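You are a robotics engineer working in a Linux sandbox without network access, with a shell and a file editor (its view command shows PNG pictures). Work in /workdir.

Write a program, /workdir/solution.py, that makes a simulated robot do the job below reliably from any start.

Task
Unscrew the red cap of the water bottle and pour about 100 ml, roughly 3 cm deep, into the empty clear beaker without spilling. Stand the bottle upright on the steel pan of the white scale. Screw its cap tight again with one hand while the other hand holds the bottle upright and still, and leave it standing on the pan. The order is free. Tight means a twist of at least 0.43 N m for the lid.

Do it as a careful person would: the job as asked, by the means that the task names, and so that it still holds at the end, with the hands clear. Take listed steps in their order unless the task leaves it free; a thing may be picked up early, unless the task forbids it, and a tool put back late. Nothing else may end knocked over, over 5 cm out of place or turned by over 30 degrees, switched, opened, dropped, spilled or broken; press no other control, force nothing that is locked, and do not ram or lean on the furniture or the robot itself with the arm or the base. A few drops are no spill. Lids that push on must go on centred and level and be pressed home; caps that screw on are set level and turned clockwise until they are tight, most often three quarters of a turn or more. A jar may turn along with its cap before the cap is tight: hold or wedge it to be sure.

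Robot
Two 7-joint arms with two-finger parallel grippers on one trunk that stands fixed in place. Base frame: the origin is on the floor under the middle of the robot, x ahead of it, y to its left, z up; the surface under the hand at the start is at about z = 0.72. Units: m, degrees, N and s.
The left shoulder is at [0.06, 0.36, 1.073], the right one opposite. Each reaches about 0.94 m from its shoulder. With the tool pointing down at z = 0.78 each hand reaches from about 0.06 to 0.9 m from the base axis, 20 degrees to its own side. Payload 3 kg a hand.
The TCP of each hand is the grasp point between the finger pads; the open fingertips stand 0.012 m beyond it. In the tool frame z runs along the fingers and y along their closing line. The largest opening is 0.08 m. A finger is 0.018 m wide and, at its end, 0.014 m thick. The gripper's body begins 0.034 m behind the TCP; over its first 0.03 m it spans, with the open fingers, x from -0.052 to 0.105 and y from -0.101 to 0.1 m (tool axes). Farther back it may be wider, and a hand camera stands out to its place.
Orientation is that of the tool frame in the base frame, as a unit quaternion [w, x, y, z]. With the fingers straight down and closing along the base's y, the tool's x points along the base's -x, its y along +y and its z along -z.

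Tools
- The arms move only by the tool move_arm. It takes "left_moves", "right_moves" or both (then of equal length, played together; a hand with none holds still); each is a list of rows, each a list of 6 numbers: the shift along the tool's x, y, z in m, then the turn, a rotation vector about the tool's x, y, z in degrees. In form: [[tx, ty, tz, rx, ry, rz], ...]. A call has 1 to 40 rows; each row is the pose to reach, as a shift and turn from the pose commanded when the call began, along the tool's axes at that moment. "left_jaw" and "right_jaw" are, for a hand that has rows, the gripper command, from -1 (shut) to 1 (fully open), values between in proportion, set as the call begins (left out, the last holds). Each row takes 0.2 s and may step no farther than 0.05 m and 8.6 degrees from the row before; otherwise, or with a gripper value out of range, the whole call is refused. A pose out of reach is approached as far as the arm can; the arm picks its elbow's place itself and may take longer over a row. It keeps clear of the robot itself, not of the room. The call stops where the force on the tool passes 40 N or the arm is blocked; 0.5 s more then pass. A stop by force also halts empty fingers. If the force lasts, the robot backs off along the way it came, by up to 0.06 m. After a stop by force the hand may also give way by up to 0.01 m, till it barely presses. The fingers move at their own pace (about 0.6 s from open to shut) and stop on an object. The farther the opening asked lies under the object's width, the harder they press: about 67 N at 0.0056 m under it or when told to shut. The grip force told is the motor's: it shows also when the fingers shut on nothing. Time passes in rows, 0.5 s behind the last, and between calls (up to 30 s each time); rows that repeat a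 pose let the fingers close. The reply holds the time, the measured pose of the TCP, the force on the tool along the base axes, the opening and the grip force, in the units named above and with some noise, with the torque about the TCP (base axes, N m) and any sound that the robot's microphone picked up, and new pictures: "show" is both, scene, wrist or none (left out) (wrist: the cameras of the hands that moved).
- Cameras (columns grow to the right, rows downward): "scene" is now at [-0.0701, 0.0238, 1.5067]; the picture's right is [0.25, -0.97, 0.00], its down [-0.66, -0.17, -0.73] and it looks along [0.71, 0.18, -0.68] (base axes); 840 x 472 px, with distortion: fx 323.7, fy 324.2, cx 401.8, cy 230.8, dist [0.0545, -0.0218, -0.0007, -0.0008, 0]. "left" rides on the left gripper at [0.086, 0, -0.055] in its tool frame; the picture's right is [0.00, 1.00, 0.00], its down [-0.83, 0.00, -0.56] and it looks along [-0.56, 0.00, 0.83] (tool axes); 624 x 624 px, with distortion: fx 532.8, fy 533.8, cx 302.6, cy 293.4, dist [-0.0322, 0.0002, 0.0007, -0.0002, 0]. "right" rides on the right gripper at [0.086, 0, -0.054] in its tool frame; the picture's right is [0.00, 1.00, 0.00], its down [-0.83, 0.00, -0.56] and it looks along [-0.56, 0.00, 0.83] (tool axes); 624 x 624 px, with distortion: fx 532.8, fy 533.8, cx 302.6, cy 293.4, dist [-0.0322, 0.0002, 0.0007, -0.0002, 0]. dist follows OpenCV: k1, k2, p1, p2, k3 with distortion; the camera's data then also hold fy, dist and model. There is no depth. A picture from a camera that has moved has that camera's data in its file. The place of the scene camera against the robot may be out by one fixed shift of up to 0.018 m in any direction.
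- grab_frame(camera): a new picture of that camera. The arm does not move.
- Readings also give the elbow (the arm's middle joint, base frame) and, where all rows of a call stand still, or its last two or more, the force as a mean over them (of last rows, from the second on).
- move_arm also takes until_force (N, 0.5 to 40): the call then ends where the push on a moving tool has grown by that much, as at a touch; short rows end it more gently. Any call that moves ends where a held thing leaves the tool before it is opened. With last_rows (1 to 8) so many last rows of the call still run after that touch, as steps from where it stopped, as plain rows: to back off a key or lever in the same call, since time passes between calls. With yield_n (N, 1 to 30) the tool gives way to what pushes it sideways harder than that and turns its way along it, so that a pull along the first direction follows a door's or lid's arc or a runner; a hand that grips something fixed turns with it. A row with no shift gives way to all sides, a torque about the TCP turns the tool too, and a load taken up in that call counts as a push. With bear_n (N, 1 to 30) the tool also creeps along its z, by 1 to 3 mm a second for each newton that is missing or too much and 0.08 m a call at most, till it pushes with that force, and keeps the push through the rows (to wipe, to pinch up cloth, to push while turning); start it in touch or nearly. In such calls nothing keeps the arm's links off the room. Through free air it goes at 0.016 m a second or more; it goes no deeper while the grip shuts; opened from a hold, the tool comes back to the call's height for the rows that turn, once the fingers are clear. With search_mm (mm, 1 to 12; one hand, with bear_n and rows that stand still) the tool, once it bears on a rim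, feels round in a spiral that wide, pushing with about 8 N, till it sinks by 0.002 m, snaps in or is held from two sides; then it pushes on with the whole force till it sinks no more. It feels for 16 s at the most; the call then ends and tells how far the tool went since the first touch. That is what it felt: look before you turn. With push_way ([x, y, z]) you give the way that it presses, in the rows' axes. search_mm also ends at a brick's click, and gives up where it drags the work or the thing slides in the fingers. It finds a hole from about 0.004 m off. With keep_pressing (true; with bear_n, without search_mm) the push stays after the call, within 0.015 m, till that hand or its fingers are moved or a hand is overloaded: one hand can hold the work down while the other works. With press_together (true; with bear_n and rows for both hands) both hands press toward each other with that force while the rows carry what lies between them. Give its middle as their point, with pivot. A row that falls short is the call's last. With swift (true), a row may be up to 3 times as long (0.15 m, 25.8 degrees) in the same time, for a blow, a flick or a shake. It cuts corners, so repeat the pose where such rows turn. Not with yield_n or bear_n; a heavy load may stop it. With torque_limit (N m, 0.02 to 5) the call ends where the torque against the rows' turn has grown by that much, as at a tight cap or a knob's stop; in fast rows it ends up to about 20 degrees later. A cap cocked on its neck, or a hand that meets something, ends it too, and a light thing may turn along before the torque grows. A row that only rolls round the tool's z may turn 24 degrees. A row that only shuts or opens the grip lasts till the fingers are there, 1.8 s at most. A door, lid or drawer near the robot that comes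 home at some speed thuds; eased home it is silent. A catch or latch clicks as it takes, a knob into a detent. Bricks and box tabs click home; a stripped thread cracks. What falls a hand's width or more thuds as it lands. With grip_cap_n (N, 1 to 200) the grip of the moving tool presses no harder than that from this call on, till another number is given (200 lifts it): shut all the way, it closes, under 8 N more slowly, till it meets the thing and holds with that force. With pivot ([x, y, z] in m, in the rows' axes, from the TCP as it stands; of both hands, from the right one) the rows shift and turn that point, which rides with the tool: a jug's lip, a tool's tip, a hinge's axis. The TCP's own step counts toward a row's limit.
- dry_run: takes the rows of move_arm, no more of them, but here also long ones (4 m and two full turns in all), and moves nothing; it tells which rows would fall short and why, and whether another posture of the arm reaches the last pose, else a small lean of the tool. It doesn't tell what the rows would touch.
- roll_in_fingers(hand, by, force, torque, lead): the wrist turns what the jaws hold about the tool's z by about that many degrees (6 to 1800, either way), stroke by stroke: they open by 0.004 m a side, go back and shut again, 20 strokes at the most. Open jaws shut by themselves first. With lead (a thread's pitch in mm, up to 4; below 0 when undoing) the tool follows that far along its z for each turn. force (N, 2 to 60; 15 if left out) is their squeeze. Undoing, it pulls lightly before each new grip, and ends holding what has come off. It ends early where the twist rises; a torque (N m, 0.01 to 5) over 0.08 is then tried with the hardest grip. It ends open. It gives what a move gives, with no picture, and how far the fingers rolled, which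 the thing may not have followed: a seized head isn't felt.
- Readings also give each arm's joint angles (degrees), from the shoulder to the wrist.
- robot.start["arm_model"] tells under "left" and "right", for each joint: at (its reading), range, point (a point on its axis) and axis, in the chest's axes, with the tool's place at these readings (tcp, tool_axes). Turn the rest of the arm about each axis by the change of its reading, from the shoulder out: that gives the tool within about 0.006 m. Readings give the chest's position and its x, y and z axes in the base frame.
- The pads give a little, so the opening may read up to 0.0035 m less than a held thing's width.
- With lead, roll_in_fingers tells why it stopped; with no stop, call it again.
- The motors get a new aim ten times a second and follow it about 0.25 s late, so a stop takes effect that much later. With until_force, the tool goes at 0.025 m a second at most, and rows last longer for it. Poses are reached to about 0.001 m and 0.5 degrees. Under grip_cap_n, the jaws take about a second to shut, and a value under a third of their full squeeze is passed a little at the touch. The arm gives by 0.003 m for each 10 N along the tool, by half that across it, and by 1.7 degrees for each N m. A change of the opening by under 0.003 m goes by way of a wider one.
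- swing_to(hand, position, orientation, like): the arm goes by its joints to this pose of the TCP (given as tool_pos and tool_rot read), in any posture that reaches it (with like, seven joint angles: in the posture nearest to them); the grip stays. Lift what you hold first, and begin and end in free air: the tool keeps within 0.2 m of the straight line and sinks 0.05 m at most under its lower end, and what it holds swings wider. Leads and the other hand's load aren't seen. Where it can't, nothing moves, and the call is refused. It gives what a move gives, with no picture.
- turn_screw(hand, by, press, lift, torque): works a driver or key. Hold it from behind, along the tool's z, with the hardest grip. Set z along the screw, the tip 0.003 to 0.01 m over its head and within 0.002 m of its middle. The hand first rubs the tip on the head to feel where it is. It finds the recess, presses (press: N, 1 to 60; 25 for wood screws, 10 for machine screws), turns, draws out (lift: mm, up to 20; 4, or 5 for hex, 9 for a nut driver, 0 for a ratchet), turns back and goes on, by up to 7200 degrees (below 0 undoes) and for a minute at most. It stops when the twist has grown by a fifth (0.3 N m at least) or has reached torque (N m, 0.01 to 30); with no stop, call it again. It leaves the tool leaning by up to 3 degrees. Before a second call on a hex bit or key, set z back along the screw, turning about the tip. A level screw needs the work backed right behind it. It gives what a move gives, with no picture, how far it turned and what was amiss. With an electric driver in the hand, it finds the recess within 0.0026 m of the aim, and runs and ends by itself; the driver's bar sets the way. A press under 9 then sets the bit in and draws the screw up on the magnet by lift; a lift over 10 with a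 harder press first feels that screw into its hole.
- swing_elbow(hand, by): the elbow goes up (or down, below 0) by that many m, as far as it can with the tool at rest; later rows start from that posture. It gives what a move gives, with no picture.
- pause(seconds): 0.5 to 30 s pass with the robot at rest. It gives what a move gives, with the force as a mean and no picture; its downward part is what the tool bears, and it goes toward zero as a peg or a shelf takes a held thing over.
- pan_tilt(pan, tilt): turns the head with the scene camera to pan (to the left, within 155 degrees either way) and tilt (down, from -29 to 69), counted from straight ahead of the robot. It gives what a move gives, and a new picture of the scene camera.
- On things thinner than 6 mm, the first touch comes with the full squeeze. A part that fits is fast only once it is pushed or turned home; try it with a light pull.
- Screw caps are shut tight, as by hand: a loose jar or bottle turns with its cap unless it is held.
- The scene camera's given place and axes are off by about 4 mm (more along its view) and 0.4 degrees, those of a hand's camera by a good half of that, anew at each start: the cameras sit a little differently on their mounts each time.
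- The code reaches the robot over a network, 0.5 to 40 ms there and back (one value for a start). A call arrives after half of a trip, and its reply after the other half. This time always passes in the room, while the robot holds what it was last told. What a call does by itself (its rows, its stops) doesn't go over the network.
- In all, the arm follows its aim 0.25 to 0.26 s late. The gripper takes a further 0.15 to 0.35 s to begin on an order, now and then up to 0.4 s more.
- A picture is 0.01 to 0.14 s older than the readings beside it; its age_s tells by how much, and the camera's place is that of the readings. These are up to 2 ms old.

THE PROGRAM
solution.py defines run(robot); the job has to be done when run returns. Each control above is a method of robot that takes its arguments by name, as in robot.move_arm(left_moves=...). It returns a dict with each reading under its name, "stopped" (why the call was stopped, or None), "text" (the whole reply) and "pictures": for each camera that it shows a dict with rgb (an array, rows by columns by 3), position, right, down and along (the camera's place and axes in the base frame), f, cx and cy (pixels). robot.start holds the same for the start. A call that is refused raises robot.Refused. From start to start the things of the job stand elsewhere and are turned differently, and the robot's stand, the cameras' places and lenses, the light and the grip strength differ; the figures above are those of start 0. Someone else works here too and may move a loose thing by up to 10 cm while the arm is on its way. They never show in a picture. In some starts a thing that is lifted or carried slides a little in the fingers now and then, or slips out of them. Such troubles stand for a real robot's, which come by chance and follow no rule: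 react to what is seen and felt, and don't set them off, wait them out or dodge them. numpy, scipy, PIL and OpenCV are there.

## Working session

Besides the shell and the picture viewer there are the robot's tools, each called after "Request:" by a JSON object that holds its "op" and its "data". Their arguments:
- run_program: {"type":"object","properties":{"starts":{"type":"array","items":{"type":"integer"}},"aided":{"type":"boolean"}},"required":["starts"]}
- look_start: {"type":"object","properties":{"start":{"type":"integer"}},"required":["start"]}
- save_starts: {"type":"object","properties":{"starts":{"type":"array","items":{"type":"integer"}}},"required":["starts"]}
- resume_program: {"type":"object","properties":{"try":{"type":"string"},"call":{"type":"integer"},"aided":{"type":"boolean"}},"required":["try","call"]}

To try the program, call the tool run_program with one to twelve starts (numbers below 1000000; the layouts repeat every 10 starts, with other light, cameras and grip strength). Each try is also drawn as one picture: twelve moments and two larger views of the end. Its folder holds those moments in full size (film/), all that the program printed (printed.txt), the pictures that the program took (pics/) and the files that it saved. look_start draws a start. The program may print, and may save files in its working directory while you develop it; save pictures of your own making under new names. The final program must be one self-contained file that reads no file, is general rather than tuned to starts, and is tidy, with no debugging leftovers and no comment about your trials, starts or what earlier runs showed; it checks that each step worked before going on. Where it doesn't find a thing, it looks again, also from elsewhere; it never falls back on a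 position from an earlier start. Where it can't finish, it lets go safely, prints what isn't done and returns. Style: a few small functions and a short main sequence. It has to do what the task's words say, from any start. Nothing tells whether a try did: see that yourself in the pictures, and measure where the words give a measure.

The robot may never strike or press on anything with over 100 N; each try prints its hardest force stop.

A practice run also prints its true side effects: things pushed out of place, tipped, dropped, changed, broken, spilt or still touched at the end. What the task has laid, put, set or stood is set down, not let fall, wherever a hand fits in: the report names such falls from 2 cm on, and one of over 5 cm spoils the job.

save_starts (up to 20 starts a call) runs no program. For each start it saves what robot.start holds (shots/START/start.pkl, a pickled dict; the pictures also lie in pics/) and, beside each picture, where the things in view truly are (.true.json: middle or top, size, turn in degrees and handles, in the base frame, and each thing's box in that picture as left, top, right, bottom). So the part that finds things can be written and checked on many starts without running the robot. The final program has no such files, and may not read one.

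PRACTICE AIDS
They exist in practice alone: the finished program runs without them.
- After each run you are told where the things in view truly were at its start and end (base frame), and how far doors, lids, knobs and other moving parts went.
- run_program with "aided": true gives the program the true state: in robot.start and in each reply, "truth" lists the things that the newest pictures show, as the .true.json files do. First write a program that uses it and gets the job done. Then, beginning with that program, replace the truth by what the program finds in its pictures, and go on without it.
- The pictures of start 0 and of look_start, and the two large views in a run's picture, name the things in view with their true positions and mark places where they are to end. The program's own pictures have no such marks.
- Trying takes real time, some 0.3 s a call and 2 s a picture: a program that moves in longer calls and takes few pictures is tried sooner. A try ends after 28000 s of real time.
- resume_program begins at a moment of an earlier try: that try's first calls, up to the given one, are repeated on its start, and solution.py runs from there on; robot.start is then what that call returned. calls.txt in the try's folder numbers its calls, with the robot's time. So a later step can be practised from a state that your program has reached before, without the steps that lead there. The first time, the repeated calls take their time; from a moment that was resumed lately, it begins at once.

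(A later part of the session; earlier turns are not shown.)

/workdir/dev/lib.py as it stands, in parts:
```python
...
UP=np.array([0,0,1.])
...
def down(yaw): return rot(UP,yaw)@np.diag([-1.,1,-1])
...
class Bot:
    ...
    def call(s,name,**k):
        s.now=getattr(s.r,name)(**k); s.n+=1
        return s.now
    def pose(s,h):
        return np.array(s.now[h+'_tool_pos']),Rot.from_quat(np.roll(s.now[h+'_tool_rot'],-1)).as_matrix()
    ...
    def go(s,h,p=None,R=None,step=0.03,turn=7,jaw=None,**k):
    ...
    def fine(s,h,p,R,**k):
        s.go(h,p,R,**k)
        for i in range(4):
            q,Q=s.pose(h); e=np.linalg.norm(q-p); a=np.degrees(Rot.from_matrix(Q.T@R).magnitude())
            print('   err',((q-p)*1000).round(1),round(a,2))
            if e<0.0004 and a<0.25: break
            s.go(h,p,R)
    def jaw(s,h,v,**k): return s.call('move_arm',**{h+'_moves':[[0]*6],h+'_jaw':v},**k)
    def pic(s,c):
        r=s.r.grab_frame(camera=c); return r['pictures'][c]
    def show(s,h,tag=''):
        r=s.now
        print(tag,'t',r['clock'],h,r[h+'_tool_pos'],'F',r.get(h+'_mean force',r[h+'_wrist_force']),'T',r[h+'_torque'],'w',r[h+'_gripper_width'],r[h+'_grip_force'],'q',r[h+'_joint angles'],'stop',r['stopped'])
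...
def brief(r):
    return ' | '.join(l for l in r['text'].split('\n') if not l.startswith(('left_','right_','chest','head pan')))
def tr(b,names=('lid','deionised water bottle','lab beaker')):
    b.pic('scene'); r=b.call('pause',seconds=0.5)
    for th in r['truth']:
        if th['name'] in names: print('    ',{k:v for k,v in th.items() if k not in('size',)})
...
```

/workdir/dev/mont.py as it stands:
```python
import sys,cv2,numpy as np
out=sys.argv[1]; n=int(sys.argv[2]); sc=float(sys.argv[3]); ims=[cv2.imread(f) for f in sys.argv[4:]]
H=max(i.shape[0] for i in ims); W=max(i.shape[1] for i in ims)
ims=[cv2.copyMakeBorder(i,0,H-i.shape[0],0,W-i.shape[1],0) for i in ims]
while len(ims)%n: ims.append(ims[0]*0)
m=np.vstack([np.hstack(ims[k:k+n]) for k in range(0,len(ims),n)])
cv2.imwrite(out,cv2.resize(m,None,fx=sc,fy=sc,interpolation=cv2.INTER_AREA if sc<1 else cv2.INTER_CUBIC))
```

Request:
{"op": "resume_program", "data": {"try": "004_start0", "call": 33, "aided": true}}

```text
start 0: the program ran to its end; ended at 343 s after 75 calls; force stops 0; side effects: water bottle is still touched; water bottle/cap is still touched; picture: runs/006_start0/film.png
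truly, at the start (base frame, m): deionised water bottle middle [0.548, 0.213, 0.841], turned 55.0 degrees; lab beaker middle [0.543, 0.015, 0.767], turned 140.0 degrees; top of the scale pan top [0.489, -0.196, 0.76], turned 95.0 degrees; lid middle [0.548, 0.213, 0.955], turned 55.0 degrees; scale tare button middle [0.594, -0.134, 0.759], slid to -0.0 (shut 0.0, open 0.004); scale pan middle [0.489, -0.196, 0.757], slid to 0.0002 (shut 0.0, open 0.004); counting scale middle [0.519, -0.193, 0.738], turned 95.0 degrees; relay middle [0.69, 0.429, 0.739], turned -92.0 degrees
truly, at the end (base frame, m): deionised water bottle middle [0.548, 0.213, 0.842], turned 55.0 degrees; lab beaker middle [0.543, 0.015, 0.767], turned 140.0 degrees; top of the scale pan top [0.489, -0.196, 0.76], turned 95.0 degrees; lid middle [0.569, -0.138, 0.975], turned -70.0 degrees; scale tare button middle [0.594, -0.134, 0.759], slid to -0.0 (shut 0.0, open 0.004); scale pan middle [0.489, -0.196, 0.757], slid to 0.0002 (shut 0.0, open 0.004); counting scale middle [0.519, -0.193, 0.738], turned 95.0 degrees; relay middle [0.69, 0.429, 0.739], turned -92.0 degrees; circuit board middle [0.747, 0.04, 0.784], turned -90.0 degrees; stock bin middle [0.715, 0.455, 0.782], turned -90.0 degrees; circuit board middle [0.787, 0.04, 0.784], turned -90.0 degrees; relay middle [0.685, 0.483, 0.739], turned -100.0 degrees; board rack middle [0.792, 0.04, 0.745], turned -90.0 degrees; relay middle [0.77, 0.427, 0.739], turned -76.0 degrees; relay middle [0.623, -0.368, 0.738], turned -90.0 degrees; circuit board middle [0.827, 0.04, 0.784], turned -90.0 degrees
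truly, parts that move: scale tare button slides from 0 (shut) to 4 (open) mm: -0 at the start, -0 to -0 on the way, -0 at the end; scale pan slides from 0 (shut) to 4 (open) mm: 0.2 at the start, 0.2 to 0.2 on the way, 0.2 at the end
': [0.413, -0.007, 0.85], 'yaw': 57.0, 'tilt': 76, 'foot_top_z': [0.775, 0.924]}
     {'name': 'lab beaker', 'centre': [0.543, 0.015, 0.767], 'yaw': 140.0, 'tilt': 0, 'foot_top_z': [0.72, 0.815]}
     {'name': 'lid', 'centre': [0.57, -0.138, 0.974], 'yaw': -69.0, 'tilt': 16, 'foot_top_z': [0.958, 0.99]}
77 76.82 -3.13 -3.27 ml -5 clock: 119.7 [0.05, -0.13, 0.01] 0.0669
78 78.34 -3.28 -3.27 ml -5 clock: 131.9 [0.06, -0.11, 0.0] 0.0669
79 78.83 -3.19 -3.21 ml 1 clock: 144.0 [0.02, -0.09, 0.01] 0.0669
80 79.77 -3.2 -3.24 ml -2 clock: 156.1 [0.03, -0.11, -0.01] 0.0669
81 81.13 -3.14 -3.25 ml -3 clock: 168.2 [-0.02, -0.09, -0.01] 0.0669
82 81.94 -3.14 -3.24 ml -2 clock: 180.4 [0.03, -0.14, 0.01] 0.0669
83 83.09 -3.28 -3.26 ml -4 clock: 192.5 [0.03, -0.05, -0.02] 0.0669
84 83.9 -3.19 -3.27 ml -5 clock: 204.7 [0.07, -0.09, -0.01] 0.0669
85 85.22 -3.19 -3.26 ml -4 clock: 216.8 [0.01, -0.05, 0.01] 0.0669
86 86.0 -3.2 -3.2 ml 2 clock: 228.9 [0.0, -0.06, 0.0] 0.0669
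87 86.9 -3.26 -3.28 ml -6 clock: 241.0 [0.02, -0.06, 0.05] 0.0669
88 87.9 -3.28 -3.25 ml -3 clock: 253.2 [0.04, -0.07, 0.02] 0.0669
89 89.12 -3.05 -2.9 ml 33 clock: 265.3 [0.02, -0.05, -0.01] 0.0669
90 90.06 -2.68 -2.68 ml 55 clock: 277.5 [-0.01, -0.05, 0.0] 0.0669
91 90.99 -2.45 -2.41 ml 83 clock: 289.6 [-0.02, -0.02, -0.01] 0.0669
92 92.02 -2.27 -2.1 ml 114 clock: 301.8 [-0.02, -0.01, 0.01] 0.0669
     {'name': 'deionised water bottle', 'centre': [0.412, -0.006, 0.857], 'yaw': 106.0, 'tilt': 92, 'foot_top_z': [0.806, 0.908]}
     {'name': 'lab beaker', 'centre': [0.543, 0.015, 0.767], 'yaw': 140.0, 'tilt': 0, 'foot_top_z': [0.72, 0.815]}
     {'name': 'lid', 'centre': [0.57, -0.138, 0.974], 'yaw': -70.0, 'tilt': 16, 'foot_top_z': [0.958, 0.99]}
 t 302.8 left [0.3997, -0.0037, 0.8574] F [0.15, 0.11, -2.41] T [0.01, -0.04, 0.01] w 0.0669 29.8 q [-2.0, 30.7, 27.5, 145.6, 120.5, 74.8, 90.7] stop None
   err [-0.9  0.1  0.5] 0.21
   err [ 0.7 -0.7  0.1] 0.21
   err [ 0.5  0.3 -0.1] 0.32
   err [0.7 0.4 0.4] 0.29
w1 t 340.3 left [0.5444, 0.2161, 0.8388] F [0.04, 0.01, -2.05] T [0.02, 0.0, -0.03] w 0.0669 30.3 q [-8.2, 30.9, 5.8, 144.1, 126.7, 84.5, 2.5] stop None
     {'name': 'deionised water bottle', 'centre': [0.548, 0.213, 0.842], 'yaw': 55.0, 'tilt': 0, 'foot_top_z': [0.72, 0.963]}
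     {'name': 'lab beaker', 'centre': [0.543, 0.015, 0.767], 'yaw': 140.0, 'tilt': 0, 'foot_top_z': [0.72, 0.815]}
     {'name': 'lid', 'centre': [0.569, -0.138, 0.975], 'yaw': -70.0, 'tilt': 16, 'foot_top_z': [0.959, 0.991]}
```

```bash
cd /workdir/runs/006_start0; ls pics; python3 /workdir/dev/mont.py /tmp/m.png 3 0.9 $(ls pics/*right.png | tail -6 | sed -n '1p;2p;5p;6p') $(ls pics/*left.png | tail -2)
```

```text
051_right.json
051_right.png
052_scene.json
052_scene.png
105_right.json
105_right.png
110_right.json
110_right.png
115_right.json
115_right.png
119_right.json
119_right.png
120_scene.json
120_scene.png
122_left.json
122_left.png
132_right.json
132_right.png
133_left.json
133_left.png
135_scene.json
135_scene.png
```

View /tmp/m.png

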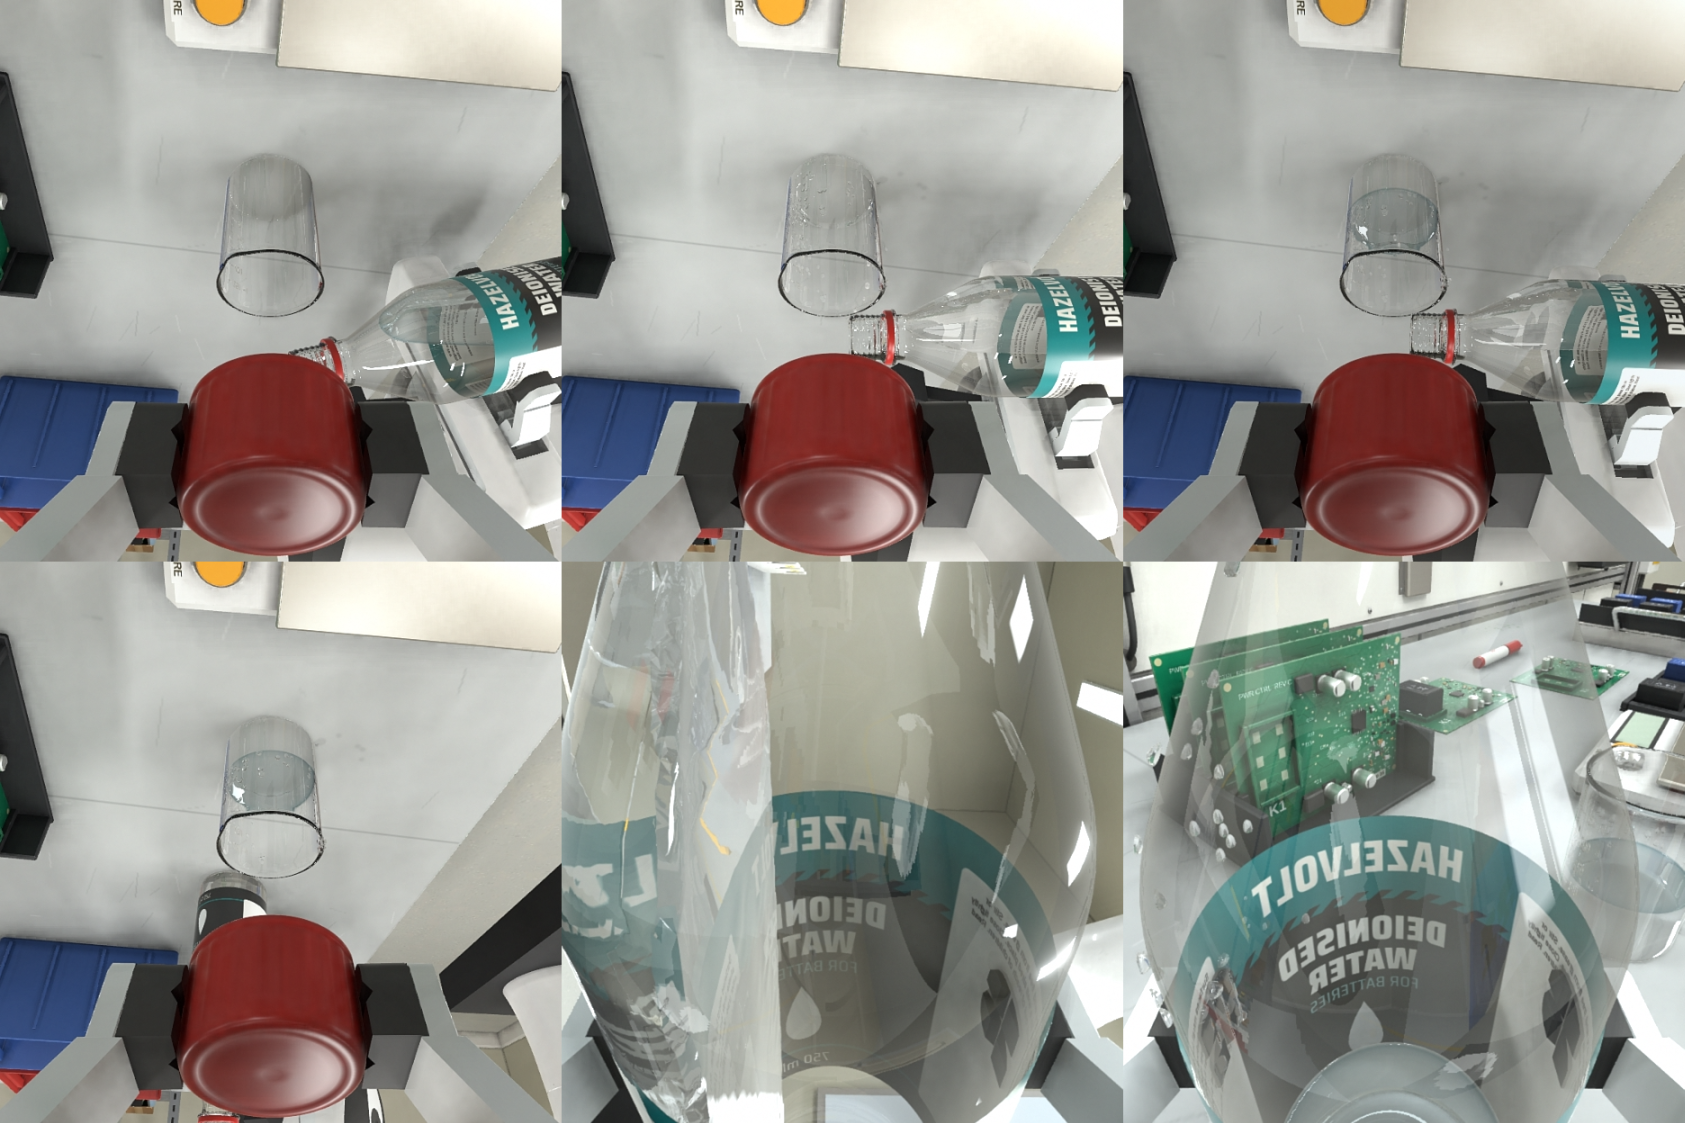

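```bash
cd /workdir/runs/006_start0; cat > /tmp/z.py <<'E'
import cv2,json,numpy as np
ims=[cv2.resize(cv2.imread(f'pics/{n}_right.png')[130:400,220:490],None,fx=2,fy=2,interpolation=cv2.INTER_CUBIC) for n in ('105','110','132')]
cv2.imwrite('/tmp/m.png',np.hstack(ims))
c=json.load(open('pics/132_right.json'))
for u,v in [(391,196),(398,208),(420,206),(366,199)]:
    d=np.array(c['along'])+np.array(c['right'])*(u-c['cx'])/c['f']+np.array(c['down'])*(v-c['cy'])/c['fy']
    p=np.array(c['position']); print(p+d*(0.72-p[2])/d[2]-[0.543,0.015,0.72])
E
python3 /tmp/z.py; tail -2 calls.txt
```

```text
[-0.0592364  -0.02405195  0.        ]
[-0.06741014 -0.01450683  0.        ]
[-0.08208579 -0.01902419  0.        ]
[-0.04294306 -0.01840444  0.        ]
107 342.1 s grab_frame
108 343.1 s pause
```

View /tmp/m.png

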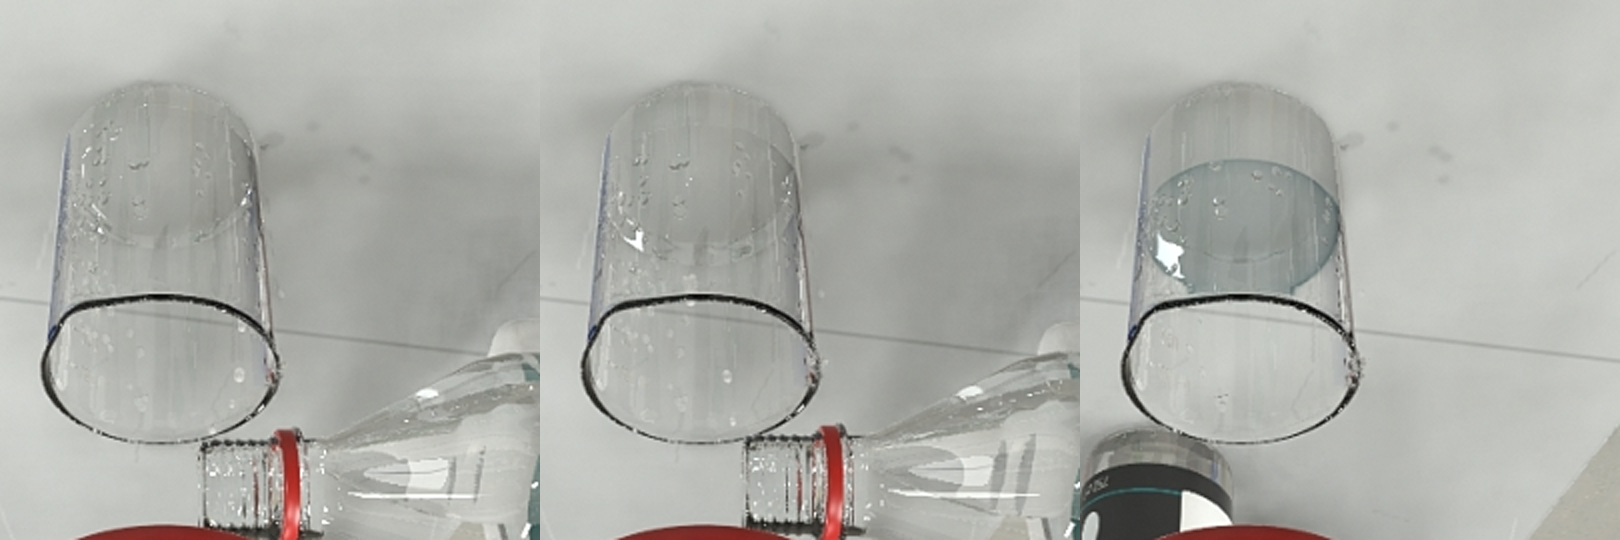

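```bash
cd /workdir/dev; cat > e4.py <<'E'
def run(robot):
    b=Bot(robot)
    B=np.array([0.548,0.213,0.72]); D=down(45)
    p,_=b.pose('right'); b.go('right',p+UP*0.08)
    b.go('right',B+UP*0.33,D); b.fine('right',B+UP*0.275,D); b.pic('right'); b.show('right')
    r=b.go('right',B+UP*0.236,D,step=0.004,until_force=4); b.call('pause',seconds=1); b.show('right'); tr(b,['lid']); b.pic('right')
    r=b.call('roll_in_fingers',hand='right',by=900,force=40,torque=0.65,lead=3); print(brief(r)); b.show('right'); b.show('left'); b.pic('right')
    tr(b)
    b.jaw('right',-1); r=b.call('pause',seconds=1); b.show('right'); print([k for k in r.keys()])
    for i in range(8):
        r=b.call('move_arm',right_moves=[[0,0,0,0,0,1]]*3); print(brief(r)); b.show('right')
        if abs(r['right_torque'][2])>0.8: break
    tr(b)
    b.jaw('right',1)
E
cat lib.py e4.py > ../solution.py
```

```text
(no output)
```

Request:
{"op": "resume_program", "data": {"try": "006_start0", "call": 108, "aided": true}}

```text
start 0: the program ran to its end; ended at 398 s after 30 calls; force stops 0; side effects: water bottle broken; water bottle is still touched; picture: runs/007_start0/film.png
truly, at the start (base frame, m): deionised water bottle middle [0.548, 0.213, 0.841], turned 55.0 degrees; lab beaker middle [0.543, 0.015, 0.767], turned 140.0 degrees; top of the scale pan top [0.489, -0.196, 0.76], turned 95.0 degrees; lid middle [0.548, 0.213, 0.955], turned 55.0 degrees; scale tare button middle [0.594, -0.134, 0.759], slid to -0.0 (shut 0.0, open 0.004); scale pan middle [0.489, -0.196, 0.757], slid to 0.0002 (shut 0.0, open 0.004); counting scale middle [0.519, -0.193, 0.738], turned 95.0 degrees; relay middle [0.69, 0.429, 0.739], turned -92.0 degrees
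truly, at the end (base frame, m): deionised water bottle middle [0.553, 0.21, 0.843], turned 56.0 degrees; lab beaker middle [0.543, 0.015, 0.767], turned 140.0 degrees; top of the scale pan top [0.489, -0.196, 0.76], turned 95.0 degrees; lid middle [0.617, 0.086, 0.737], turned -180.0 degrees; relay middle [0.69, 0.429, 0.739], turned -92.0 degrees; circuit board middle [0.747, 0.04, 0.784], turned -90.0 degrees; stock bin middle [0.715, 0.455, 0.782], turned -90.0 degrees; circuit board middle [0.787, 0.04, 0.784], turned -90.0 degrees; relay middle [0.685, 0.483, 0.739], turned -100.0 degrees; board rack middle [0.792, 0.04, 0.745], turned -90.0 degrees; relay middle [0.77, 0.427, 0.739], turned -76.0 degrees; circuit board middle [0.827, 0.04, 0.784], turned -90.0 degrees; relay middle [0.765, 0.481, 0.739], turned -84.0 degrees; scale tare button middle [0.594, -0.134, 0.759], slid to -0.0 (shut 0.0, open 0.004); counting scale middle [0.519, -0.193, 0.738], turned 95.0 degrees; scale pan middle [0.489, -0.196, 0.757], slid to 0.0002 (shut 0.0, open 0.004)
truly, parts that move: scale tare button slides from 0 (shut) to 4 (open) mm: -0 at the start, -0 to -0 on the way, -0 at the end; scale pan slides from 0 (shut) to 4 (open) mm: 0.2 at the start, 0.2 to 0.2 on the way, 0.2 at the end
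, 'left_joint angles', 'left_elbow', 'right_tool_pos', 'right_tool_rot', 'right_wrist_force', 'right_mean force', 'right_torque', 'right_gripper_width', 'right_grip_force', 'right_joint angles', 'right_elbow', 'chest position', 'chest axes', 'head pan, tilt', 'truth', 'pictures']
clock: 388.1 | right joints allow a turn about the tool's z of: [200.0, -150.0]
 t 388.1 right [0.5487, 0.2132, 0.9743] F [2.2, 0.96, 2.29] T [0.01, -0.05, 0.15] w 0.0171 67.1 q [22.3, 52.4, 45.2, 66.6, -35.7, 74.2, -68.1] stop None
clock: 389.2 | right joints allow a turn about the tool's z of: [200.0, -150.0]
 t 389.2 right [0.5489, 0.2134, 0.9743] F [1.62, 0.73, 2.72] T [-0.03, 0.02, 0.21] w 0.0171 66.9 q [22.4, 52.3, 45.0, 66.6, -35.6, 74.1, -67.5] stop None
clock: 390.3 | right joints allow a turn about the tool's z of: [200.0, -150.0]
 t 390.3 right [0.549, 0.2136, 0.9742] F [1.62, 0.5, 2.65] T [-0.05, -0.02, 0.24] w 0.0171 66.4 q [22.5, 52.3, 44.9, 66.5, -35.5, 74.0, -66.5] stop None
clock: 391.4 | right joints allow a turn about the tool's z of: [200.0, -150.0]
 t 391.4 right [0.5491, 0.2138, 0.9746] F [1.34, 0.8, 1.42] T [0.02, -0.03, 0.39] w 0.0172 67.1 q [23.0, 52.4, 44.5, 66.0, -35.5, 74.5, -65.6] stop None
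clock: 392.5 | right joints allow a turn about the tool's z of: [200.0, -150.0]
 t 392.5 right [0.5489, 0.2129, 0.9743] F [1.72, 1.11, 2.51] T [0.07, -0.04, 0.41] w 0.0172 67.5 q [22.8, 52.2, 44.4, 66.4, -35.3, 74.3, -64.6] stop None
clock: 393.6 | right joints allow a turn about the tool's z of: [190.0, -150.0]
 t 393.6 right [0.5491, 0.2131, 0.9745] F [1.75, 0.95, 1.16] T [0.05, -0.06, 0.38] w 0.0173 67.4 q [22.9, 52.1, 44.3, 66.3, -35.2, 74.2, -63.9] stop None
clock: 394.8 | right joints allow a turn about the tool's z of: [190.0, -150.0]
 t 394.8 right [0.5487, 0.2138, 0.9746] F [2.13, 0.51, 0.73] T [0.01, -0.07, 0.41] w 0.0173 67.1 q [23.1, 52.1, 44.0, 66.3, -35.1, 74.2, -62.7] stop None
clock: 395.9 | right joints allow a turn about the tool's z of: [190.0, -150.0]
 t 395.9 right [0.5484, 0.2137, 0.9746] F [2.8, 0.7, 0.01] T [0.07, -0.14, 0.49] w 0.0175 67.3 q [23.2, 52.1, 44.0, 66.1, -34.9, 74.5, -62.2] stop None
     {'name': 'deionised water bottle', 'centre': [0.553, 0.21, 0.842], 'yaw': 55.0, 'tilt': 0, 'foot_top_z': [0.721, 0.964]}
     {'name': 'lab beaker', 'centre': [0.543, 0.015, 0.767], 'yaw': 140.0, 'tilt': 0, 'foot_top_z': [0.72, 0.815]}
     {'name': 'lid', 'centre': [0.617, 0.086, 0.737], 'yaw': -180.0, 'tilt': 90, 'foot_top_z': [0.714, 0.761]}
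```

```bash
cd /workdir/runs/007_start0; cat printed.txt | cut -c1-250 | head -20
```

```text
   err [-0.7 -2.  -0.2] 0.14
   err [0.4 0.2 0.7] 0.14
   err [ 0.3 -0.1 -0.1] 0.38
   err [-0.3  0.2  0.9] 0.38
 t 355.1 right [0.5483, 0.2137, 0.9941] F [0.17, -0.23, 0.17] T [-0.01, 0.01, -0.01] w 0.0334 65.1 q [26.0, 49.6, 39.2, 64.6, -29.6, 75.3, 17.3] stop None
STOP stopped in row 7 (right hand): the force on the tool changed by as much as was asked; the commanded pose now lies on the row's line, as far along as the tool got
 t 358.5 right [0.5486, 0.2145, 0.9774] F [0.43, -1.08, 2.81] T [-0.03, -0.06, -0.03] w 0.0334 65.4 q [26.1, 50.1, 38.5, 65.9, -29.8, 73.4, 17.7] stop None
     {'name': 'lid', 'centre': [0.549, 0.214, 0.974], 'yaw': -126.0, 'tilt': 0, 'foot_top_z': [0.963, 0.985]}
clock: 383.6 | heard: crack, thud | fingers rolled: 90.0 | strokes: 2 | stopped: the grip shut on nothing
 t 383.6 right [0.5489, 0.2133, 0.9746] F [0.89, 0.77, 0.5] T [0.03, -0.09, -0.01] w 0.0171 35.3 q [22.4, 52.6, 45.2, 66.1, -35.6, 74.5, -68.6] stop the grip shut on nothing
 t 383.6 left [0.5469, 0.2164, 0.8407] F [-0.8, -0.92, -2.35] T [0.17, -0.09, 0.03] w 0.0454 29.3 q [-8.4, 31.4, 5.7, 143.7, 126.4, 85.5, 2.1] stop the grip shut on nothing
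     {'name': 'deionised water bottle', 'centre': [0.553, 0.21, 0.842], 'yaw': 57.0, 'tilt': 0, 'foot_top_z': [0.721, 0.964]}
     {'name': 'lab beaker', 'centre': [0.543, 0.015, 0.767], 'yaw': 140.0, 'tilt': 0, 'foot_top_z': [0.72, 0.815]}
     {'name': 'lid', 'centre': [0.617, 0.086, 0.737], 'yaw': -180.0, 'tilt': 90, 'foot_top_z': [0.714, 0.761]}
 t 386.9 right [0.5491, 0.2133, 0.9744] F [1.25, 0.96, 1.86] T [-0.03, 0.01, -0.07] w 0.0171 67.0 q [22.4, 52.5, 45.2, 66.2, -35.7, 74.4, -68.5] stop None
['stopped', 'text', 'clock', 'left_tool_pos', 'left_tool_rot', 'left_wrist_force', 'left_mean force', 'left_torque', 'left_gripper_width', 'left_grip_force', 'left_joint angles', 'left_elbow', 'right_tool_pos', 'right_tool_rot', 'right_wrist_force', 
clock: 388.1 | right joints allow a turn about the tool's z of: [200.0, -150.0]
 t 388.1 right [0.5487, 0.2132, 0.9743] F [2.2, 0.96, 2.29] T [0.01, -0.05, 0.15] w 0.0171 67.1 q [22.3, 52.4, 45.2, 66.6, -35.7, 74.2, -68.1] stop None
clock: 389.2 | right joints allow a turn about the tool's z of: [200.0, -150.0]
 t 389.2 right [0.5489, 0.2134, 0.9743] F [1.62, 0.73, 2.72] T [-0.03, 0.02, 0.21] w 0.0171 66.9 q [22.4, 52.3, 45.0, 66.6, -35.6, 74.1, -67.5] stop None
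```

```bash
cd /workdir/runs/007_start0; ls film pics; tail -32 calls.txt | head -16; python3 /workdir/dev/mont.py /tmp/m.png 3 0.9 $(ls pics/*right.png | tail -3)
```

```text
film:
00_64s.png
01_96s.png
02_120s.png
03_157s.png
04_181s.png
05_205s.png
06_229s.png
07_255s.png
08_290s.png
09_359s.png
10_384s.png
11_398s.png

pics:
145_right.json
145_right.png
148_scene.json
148_scene.png
150_right.json
150_right.png
153_right.json
153_right.png
154_scene.json
154_scene.png
166_scene.json
166_scene.png
107 342.5 s grab_frame
108 343.5 s pause
109 345.8 s move_arm
110 349.1 s move_arm
111 350.6 s move_arm
112 351.7 s move_arm
113 352.8 s move_arm
114 353.9 s move_arm
115 355.1 s move_arm
116 355.1 s grab_frame
117 357.0 s move_arm
118 358.5 s pause
119 358.6 s grab_frame
120 359.6 s pause
121 359.6 s grab_frame
122 383.6 s roll_in_fingers
```

View /tmp/m.png

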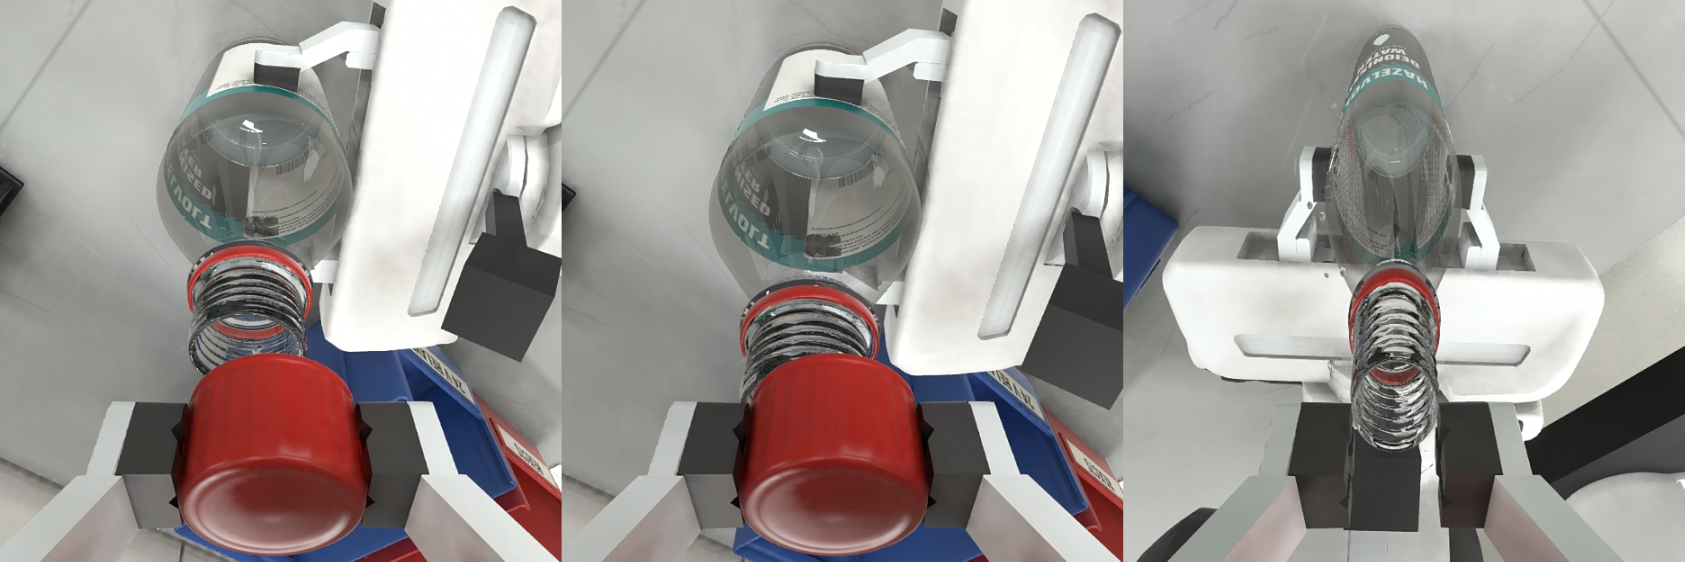

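View /workdir/runs/007_start0/film.png

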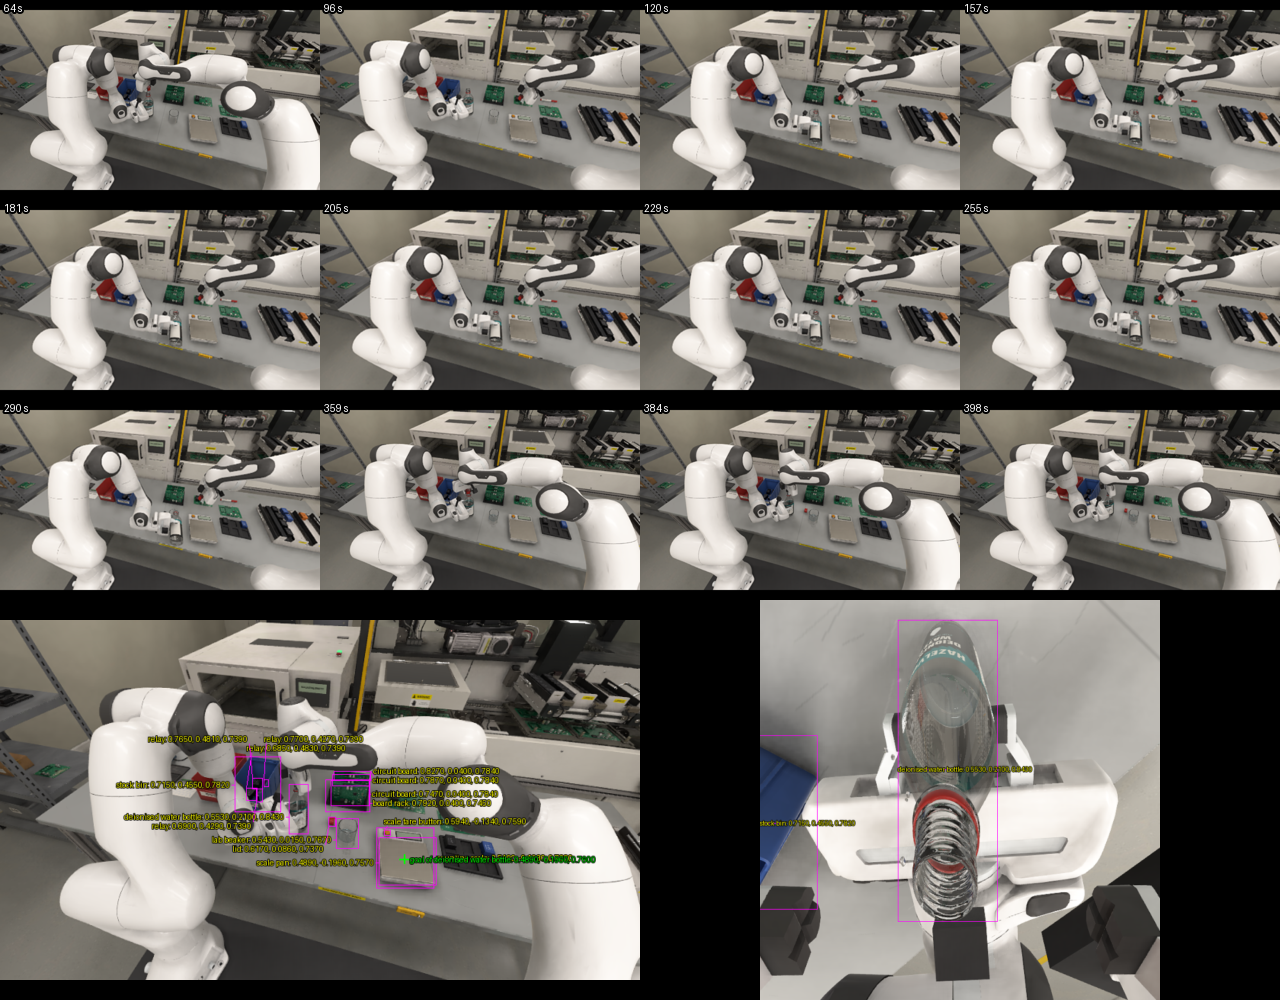

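```bash
cd /workdir/dev; cat > e4.py <<'E'
def run(robot):
    b=Bot(robot); b.show('left'); tr(b); b.show('left'); b.pic('left')
E
cat lib.py e4.py > ../solution.py; cd ../runs; paste <(sed -n '30,108p' 006_start0/calls.txt) <(sed -n '30,108p' 007_start0/calls.txt) | awk 'NR%8==1 || NR>68'
```

```text
30 62.9 s pause	30 62.9 s pause
38 106.5 s move_arm	38 107.0 s move_arm
46 123.4 s pause	46 123.9 s pause
54 157.2 s move_arm	54 157.7 s move_arm
62 192.5 s pause	62 193.0 s pause
70 220.4 s pause	70 220.9 s pause
78 254.3 s move_arm	78 254.7 s move_arm
86 278.6 s move_arm	86 279.1 s move_arm
94 301.8 s grab_frame	94 302.3 s grab_frame
98 315.3 s move_arm	98 315.8 s move_arm
99 316.4 s move_arm	99 316.9 s move_arm
100 317.6 s move_arm	100 318.0 s move_arm
101 318.7 s move_arm	101 319.1 s move_arm
102 319.8 s move_arm	102 320.2 s move_arm
103 340.3 s pause	103 340.7 s pause
104 340.3 s grab_frame	104 340.7 s grab_frame
105 340.3 s grab_frame	105 340.8 s grab_frame
106 342.1 s move_arm	106 342.5 s move_arm
107 342.1 s grab_frame	107 342.5 s grab_frame
108 343.1 s pause	108 343.5 s pause
```

Request:
{"op": "resume_program", "data": {"try": "006_start0", "call": 108, "aided": true}}

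```text
start 0: the program ran to its end; ended at 345 s after 3 calls; force stops 0; side effects: water bottle is still touched; water bottle/cap is still touched; picture: runs/008_start0/film.png
truly, at the start (base frame, m): deionised water bottle middle [0.548, 0.213, 0.841], turned 55.0 degrees; lab beaker middle [0.543, 0.015, 0.767], turned 140.0 degrees; top of the scale pan top [0.489, -0.196, 0.76], turned 95.0 degrees; lid middle [0.548, 0.213, 0.955], turned 55.0 degrees; scale tare button middle [0.594, -0.134, 0.759], slid to -0.0 (shut 0.0, open 0.004); scale pan middle [0.489, -0.196, 0.757], slid to 0.0002 (shut 0.0, open 0.004); counting scale middle [0.519, -0.193, 0.738], turned 95.0 degrees; relay middle [0.69, 0.429, 0.739], turned -92.0 degrees
truly, at the end (base frame, m): deionised water bottle middle [0.551, 0.21, 0.841], turned 55.0 degrees; lab beaker middle [0.543, 0.015, 0.767], turned 140.0 degrees; top of the scale pan top [0.489, -0.196, 0.76], turned 95.0 degrees; lid middle [0.569, -0.138, 0.975], turned -70.0 degrees; scale tare button middle [0.594, -0.134, 0.759], slid to -0.0 (shut 0.0, open 0.004); scale pan middle [0.489, -0.196, 0.757], slid to 0.0002 (shut 0.0, open 0.004); counting scale middle [0.519, -0.193, 0.738], turned 95.0 degrees; relay middle [0.69, 0.429, 0.739], turned -92.0 degrees; circuit board middle [0.747, 0.04, 0.784], turned -90.0 degrees; stock bin middle [0.715, 0.455, 0.782], turned -90.0 degrees; circuit board middle [0.787, 0.04, 0.784], turned -90.0 degrees; relay middle [0.685, 0.483, 0.739], turned -100.0 degrees; board rack middle [0.792, 0.04, 0.745], turned -90.0 degrees; relay middle [0.77, 0.427, 0.739], turned -76.0 degrees; relay middle [0.623, -0.368, 0.738], turned -90.0 degrees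; circuit board middle [0.827, 0.04, 0.784], turned -90.0 degrees
truly, parts that move: scale tare button slides from 0 (shut) to 4 (open) mm: -0 at the start, -0 to -0 on the way, -0 at the end; scale pan slides from 0 (shut) to 4 (open) mm: 0.2 at the start, 0.2 to 0.2 on the way, 0.2 at the end
 t 343.5 left [0.5462, 0.2164, 0.8406] F [-5.88, 0.86, 35.05] T [-0.23, 0.12, 0.03] w 0.0663 31.4 q [-8.2, 31.6, 5.5, 143.7, 126.4, 86.0, 2.2] stop None
     {'name': 'deionised water bottle', 'centre': [0.551, 0.21, 0.841], 'yaw': 55.0, 'tilt': 0, 'foot_top_z': [0.72, 0.963]}
     {'name': 'lab beaker', 'centre': [0.543, 0.015, 0.767], 'yaw': 140.0, 'tilt': 0, 'foot_top_z': [0.72, 0.815]}
     {'name': 'lid', 'centre': [0.569, -0.138, 0.975], 'yaw': -70.0, 'tilt': 16, 'foot_top_z': [0.959, 0.991]}
 t 344.6 left [0.5463, 0.2164, 0.8406] F [-5.39, 0.77, 34.98] T [-0.24, 0.16, 0.01] w 0.0663 31.0 q [-8.2, 31.6, 5.5, 143.7, 126.3, 86.0, 2.2] stop None
```

```bash
cd /workdir/dev; cat > e4.py <<'E'
def run(robot):
    b=Bot(robot)
    B=np.array([0.548,0.213,0.72]); D=down(45)
    b.go('right',B+UP*0.33,D)
    for off in ([0,0],[1,0],[2,0],[-2,0],[0,2],[0,-2],[3,0],[0,4]):
        o=np.r_[off,0]/1000
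        b.fine('right',B+o+UP*0.27,D)
        r=b.go('right',B+o+UP*0.236,D,step=0.003,until_force=4); b.call('pause',seconds=1); b.show('right',str(off))
        if b.pose('right')[0][2]>0.972:
            r=b.call('move_arm',right_moves=[[0]*6]*3,bear_n=6,search_mm=5); print(brief(r)); b.show('right','  searched')
        for th in b.now['truth']:
            if th['name']=='lid': print(th)
        p,_=b.pose('right'); b.go('right',np.r_[p[:2],0.99],D,step=0.005)
E
sed -i "s/print('   err'.*/pass/" lib.py
cat lib.py e4.py > ../solution.py
```

```text
(no output)
```

Request:
{"op": "resume_program", "data": {"try": "004_start0", "call": 33, "aided": true}}

```text
start 0: the program crashed; ended at 75 s after 8 calls; force stops 0; side effects: water bottle is still touched; water bottle/cap is still touched; picture: runs/009_start0/film.png
truly, at the start (base frame, m): deionised water bottle middle [0.548, 0.213, 0.841], turned 55.0 degrees; lab beaker middle [0.543, 0.015, 0.767], turned 140.0 degrees; top of the scale pan top [0.489, -0.196, 0.76], turned 95.0 degrees; lid middle [0.548, 0.213, 0.955], turned 55.0 degrees; scale tare button middle [0.594, -0.134, 0.759], slid to -0.0 (shut 0.0, open 0.004); scale pan middle [0.489, -0.196, 0.757], slid to 0.0002 (shut 0.0, open 0.004); counting scale middle [0.519, -0.193, 0.738], turned 95.0 degrees; relay middle [0.69, 0.429, 0.739], turned -92.0 degrees
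truly, at the end (base frame, m): deionised water bottle middle [0.548, 0.213, 0.841], turned 55.0 degrees; lab beaker middle [0.543, 0.015, 0.767], turned 140.0 degrees; top of the scale pan top [0.489, -0.196, 0.76], turned 95.0 degrees; lid middle [0.47, -0.08, 1.084], turned 126.0 degrees; relay middle [0.69, 0.429, 0.739], turned -92.0 degrees; circuit board middle [0.747, 0.04, 0.784], turned -90.0 degrees; stock bin middle [0.715, 0.455, 0.782], turned -90.0 degrees; circuit board middle [0.787, 0.04, 0.784], turned -90.0 degrees; relay middle [0.685, 0.483, 0.739], turned -100.0 degrees; board rack middle [0.792, 0.04, 0.745], turned -90.0 degrees; relay middle [0.77, 0.427, 0.739], turned -76.0 degrees; circuit board middle [0.827, 0.04, 0.784], turned -90.0 degrees; scale pan middle [0.489, -0.196, 0.757], slid to 0.0002 (shut 0.0, open 0.004); scale tare button middle [0.594, -0.134, 0.759], slid to -0.0 (shut 0.0, open 0.004); relay middle [0.765, 0.481, 0.739], turned -84.0 degrees; counting scale middle [0.519, -0.193, 0.738], turned 95.0 degrees
truly, parts that move: scale tare button slides from 0 (shut) to 4 (open) mm: -0 at the start, -0 to -0 on the way, -0 at the end; scale pan slides from 0 (shut) to 4 (open) mm: 0.2 at the start, 0.2 to 0.2 on the way, 0.2 at the end
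Traceback (most recent call last):
  File "solution.py", line 72, in run
    r=b.go('right',B+o+UP*0.236,D,step=0.003,until_force=4); b.call('pause',seconds=1); b.show('right',str(off))
  File "solution.py", line 29, in go
    r=s.call('move_arm',**{h+'_moves':s.rows(h,poses[i:i+40])},**k)
  File "solution.py", line 14, in call
    s.now=getattr(s.r,name)(**k); s.n+=1
          ~~~~~~~~~~~~~~~~~^^^^^
Refused: row 1 steps farther than a row can; nothing moved
```

```bash
cd /workdir/runs/009_start0; cat printed.txt | grep -v STOP | sed 's/ q \[.*//; s/.size.: [^]]*]//' | cut -c1-250
```

```text
Traceback (most recent call last):
  File "solution.py", line 72, in run
    r=b.go('right',B+o+UP*0.236,D,step=0.003,until_force=4); b.call('pause',seconds=1); b.show('right',str(off))
  File "solution.py", line 29, in go
    r=s.call('move_arm',**{h+'_moves':s.rows(h,poses[i:i+40])},**k)
  File "solution.py", line 14, in call
    s.now=getattr(s.r,name)(**k); s.n+=1
          ~~~~~~~~~~~~~~~~~^^^^^
Refused: row 1 steps farther than a row can; nothing moved
```

```bash
cd /workdir/dev; python3 - <<'E'
s=open('e4.py').read()
s=s.replace("    b.go('right',B+UP*0.33,D)\n","    b.call('move_arm',right_moves=[[0,0,0,0,0,20*i] for i in range(1,7)])\n    b.go('right',B+UP*0.33,D)\n")
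open('e4.py','w').write(s)
E
cat lib.py e4.py > ../solution.py
```

```text
(no output)
```

Request:
{"op": "resume_program", "data": {"try": "004_start0", "call": 33, "aided": true}}

```text
start 0: the program ran to its end; ended at 206 s after 72 calls; force stops 0; side effects: water bottle is still touched; water bottle/cap is still touched; picture: runs/010_start0/film.png
truly, at the start (base frame, m): deionised water bottle middle [0.548, 0.213, 0.841], turned 55.0 degrees; lab beaker middle [0.543, 0.015, 0.767], turned 140.0 degrees; top of the scale pan top [0.489, -0.196, 0.76], turned 95.0 degrees; lid middle [0.548, 0.213, 0.955], turned 55.0 degrees; scale tare button middle [0.594, -0.134, 0.759], slid to -0.0 (shut 0.0, open 0.004); scale pan middle [0.489, -0.196, 0.757], slid to 0.0002 (shut 0.0, open 0.004); counting scale middle [0.519, -0.193, 0.738], turned 95.0 degrees; relay middle [0.69, 0.429, 0.739], turned -92.0 degrees
truly, at the end (base frame, m): deionised water bottle middle [0.546, 0.215, 0.842], turned 55.0 degrees; lab beaker middle [0.543, 0.015, 0.767], turned 140.0 degrees; lid middle [0.547, 0.215, 0.987], turned -125.0 degrees; relay middle [0.69, 0.429, 0.739], turned -92.0 degrees; circuit board middle [0.747, 0.04, 0.784], turned -90.0 degrees; stock bin middle [0.715, 0.455, 0.782], turned -90.0 degrees; circuit board middle [0.787, 0.04, 0.784], turned -90.0 degrees; relay middle [0.685, 0.483, 0.739], turned -100.0 degrees; board rack middle [0.792, 0.04, 0.745], turned -90.0 degrees; relay middle [0.77, 0.427, 0.739], turned -76.0 degrees; circuit board middle [0.827, 0.04, 0.784], turned -90.0 degrees; relay middle [0.765, 0.481, 0.739], turned -84.0 degrees; counting scale middle [0.519, -0.193, 0.738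], turned 95.0 degrees; scale pan middle [0.489, -0.196, 0.757], slid to 0.0002 (shut 0.0, open 0.004)
truly, parts that move: scale tare button slides from 0 (shut) to 4 (open) mm: -0 at the start, -0 to -0 on the way, -0 at the end; scale pan slides from 0 (shut) to 4 (open) mm: 0.2 at the start, 0.2 to 0.2 on the way, 0.2 at the end
 measured one
  searched t 166.3 right [0.5466, 0.2141, 0.9621] F [0.21, -0.1, 4.6] T [0.02, 0.01, -0.01] w 0.0334 65.4 q [-101.9, -54.0, 133.1, 66.9, 37.4, 73.9, -11.2] stop stopped in row 3 (right hand): it sank and bears again, or is held from two sides; the commanded pose is now the measured one
{'name': 'lid', 'centre': [0.547, 0.214, 0.959], 'size': [0.035, 0.035, 0.022], 'yaw': -125.0, 'tilt': 0, 'foot_top_z': [0.948, 0.97]}
STOP stopped in row 7 (right hand): the force on the tool changed by as much as was asked; the commanded pose now lies on the row's line, as far along as the tool got
[3, 0] t 177.4 right [0.5513, 0.2133, 0.9778] F [0.27, 0.17, 0.23] T [0.02, -0.01, 0.03] w 0.0334 65.1 q [-102.5, -53.7, 132.2, 65.4, 38.2, 75.6, -11.3] stop None
clock: 187.4 | right joints allow a turn about the tool's z of: [130.0, -200.0] | the right tool went since the first touch: [-0.0043, 0.0021, -0.0153] | stopped in row 3 (right hand): it sank and bears again, or is held from two sides; the commanded pose is now the measured one
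  searched t 187.4 right [0.5473, 0.2156, 0.9621] F [0.01, -0.35, 5.02] T [0.02, 0.03, 0.0] w 0.0334 65.4 q [-101.8, -55.4, 131.5, 65.2, 38.8, 75.6, -11.1] stop stopped in row 3 (right hand): it sank and bears again, or is held from two sides; the commanded pose is now the measured one
{'name': 'lid', 'centre': [0.547, 0.215, 0.959], 'size': [0.035, 0.035, 0.022], 'yaw': -125.0, 'tilt': 1, 'foot_top_z': [0.947, 0.97]}
STOP stopped in row 6 (right hand): the force on the tool changed by as much as was asked; the commanded pose now lies on the row's line, as far along as the tool got
[0, 4] t 198.4 right [0.5483, 0.2177, 0.9778] F [0.24, -0.26, 0.23] T [0.0, 0.01, 0.0] w 0.0334 65.4 q [-101.8, -54.7, 130.8, 64.3, 39.5, 76.7, -11.2] stop None
clock: 204.3 | right joints allow a turn about the tool's z of: [130.0, -200.0] | the right tool went since the first touch: [-0.0017, -0.0016, -0.0156] | stopped in row 3 (right hand): it sank and bears again, or is held from two sides; the commanded pose is now the measured one
  searched t 204.3 right [0.5464, 0.2159, 0.9621] F [0.32, -0.48, 4.27] T [0.02, 0.01, 0.01] w 0.0334 65.1 q [-101.0, -55.7, 130.3, 65.7, 40.0, 75.5, -11.5] stop stopped in row 3 (right hand): it sank and bears again, or is held from two sides; the commanded pose is now the measured one
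{'name': 'lid', 'centre': [0.547, 0.216, 0.959], 'size': [0.035, 0.035, 0.022], 'yaw': -125.0, 'tilt': 0, 'foot_top_z': [0.947, 0.97]}
```

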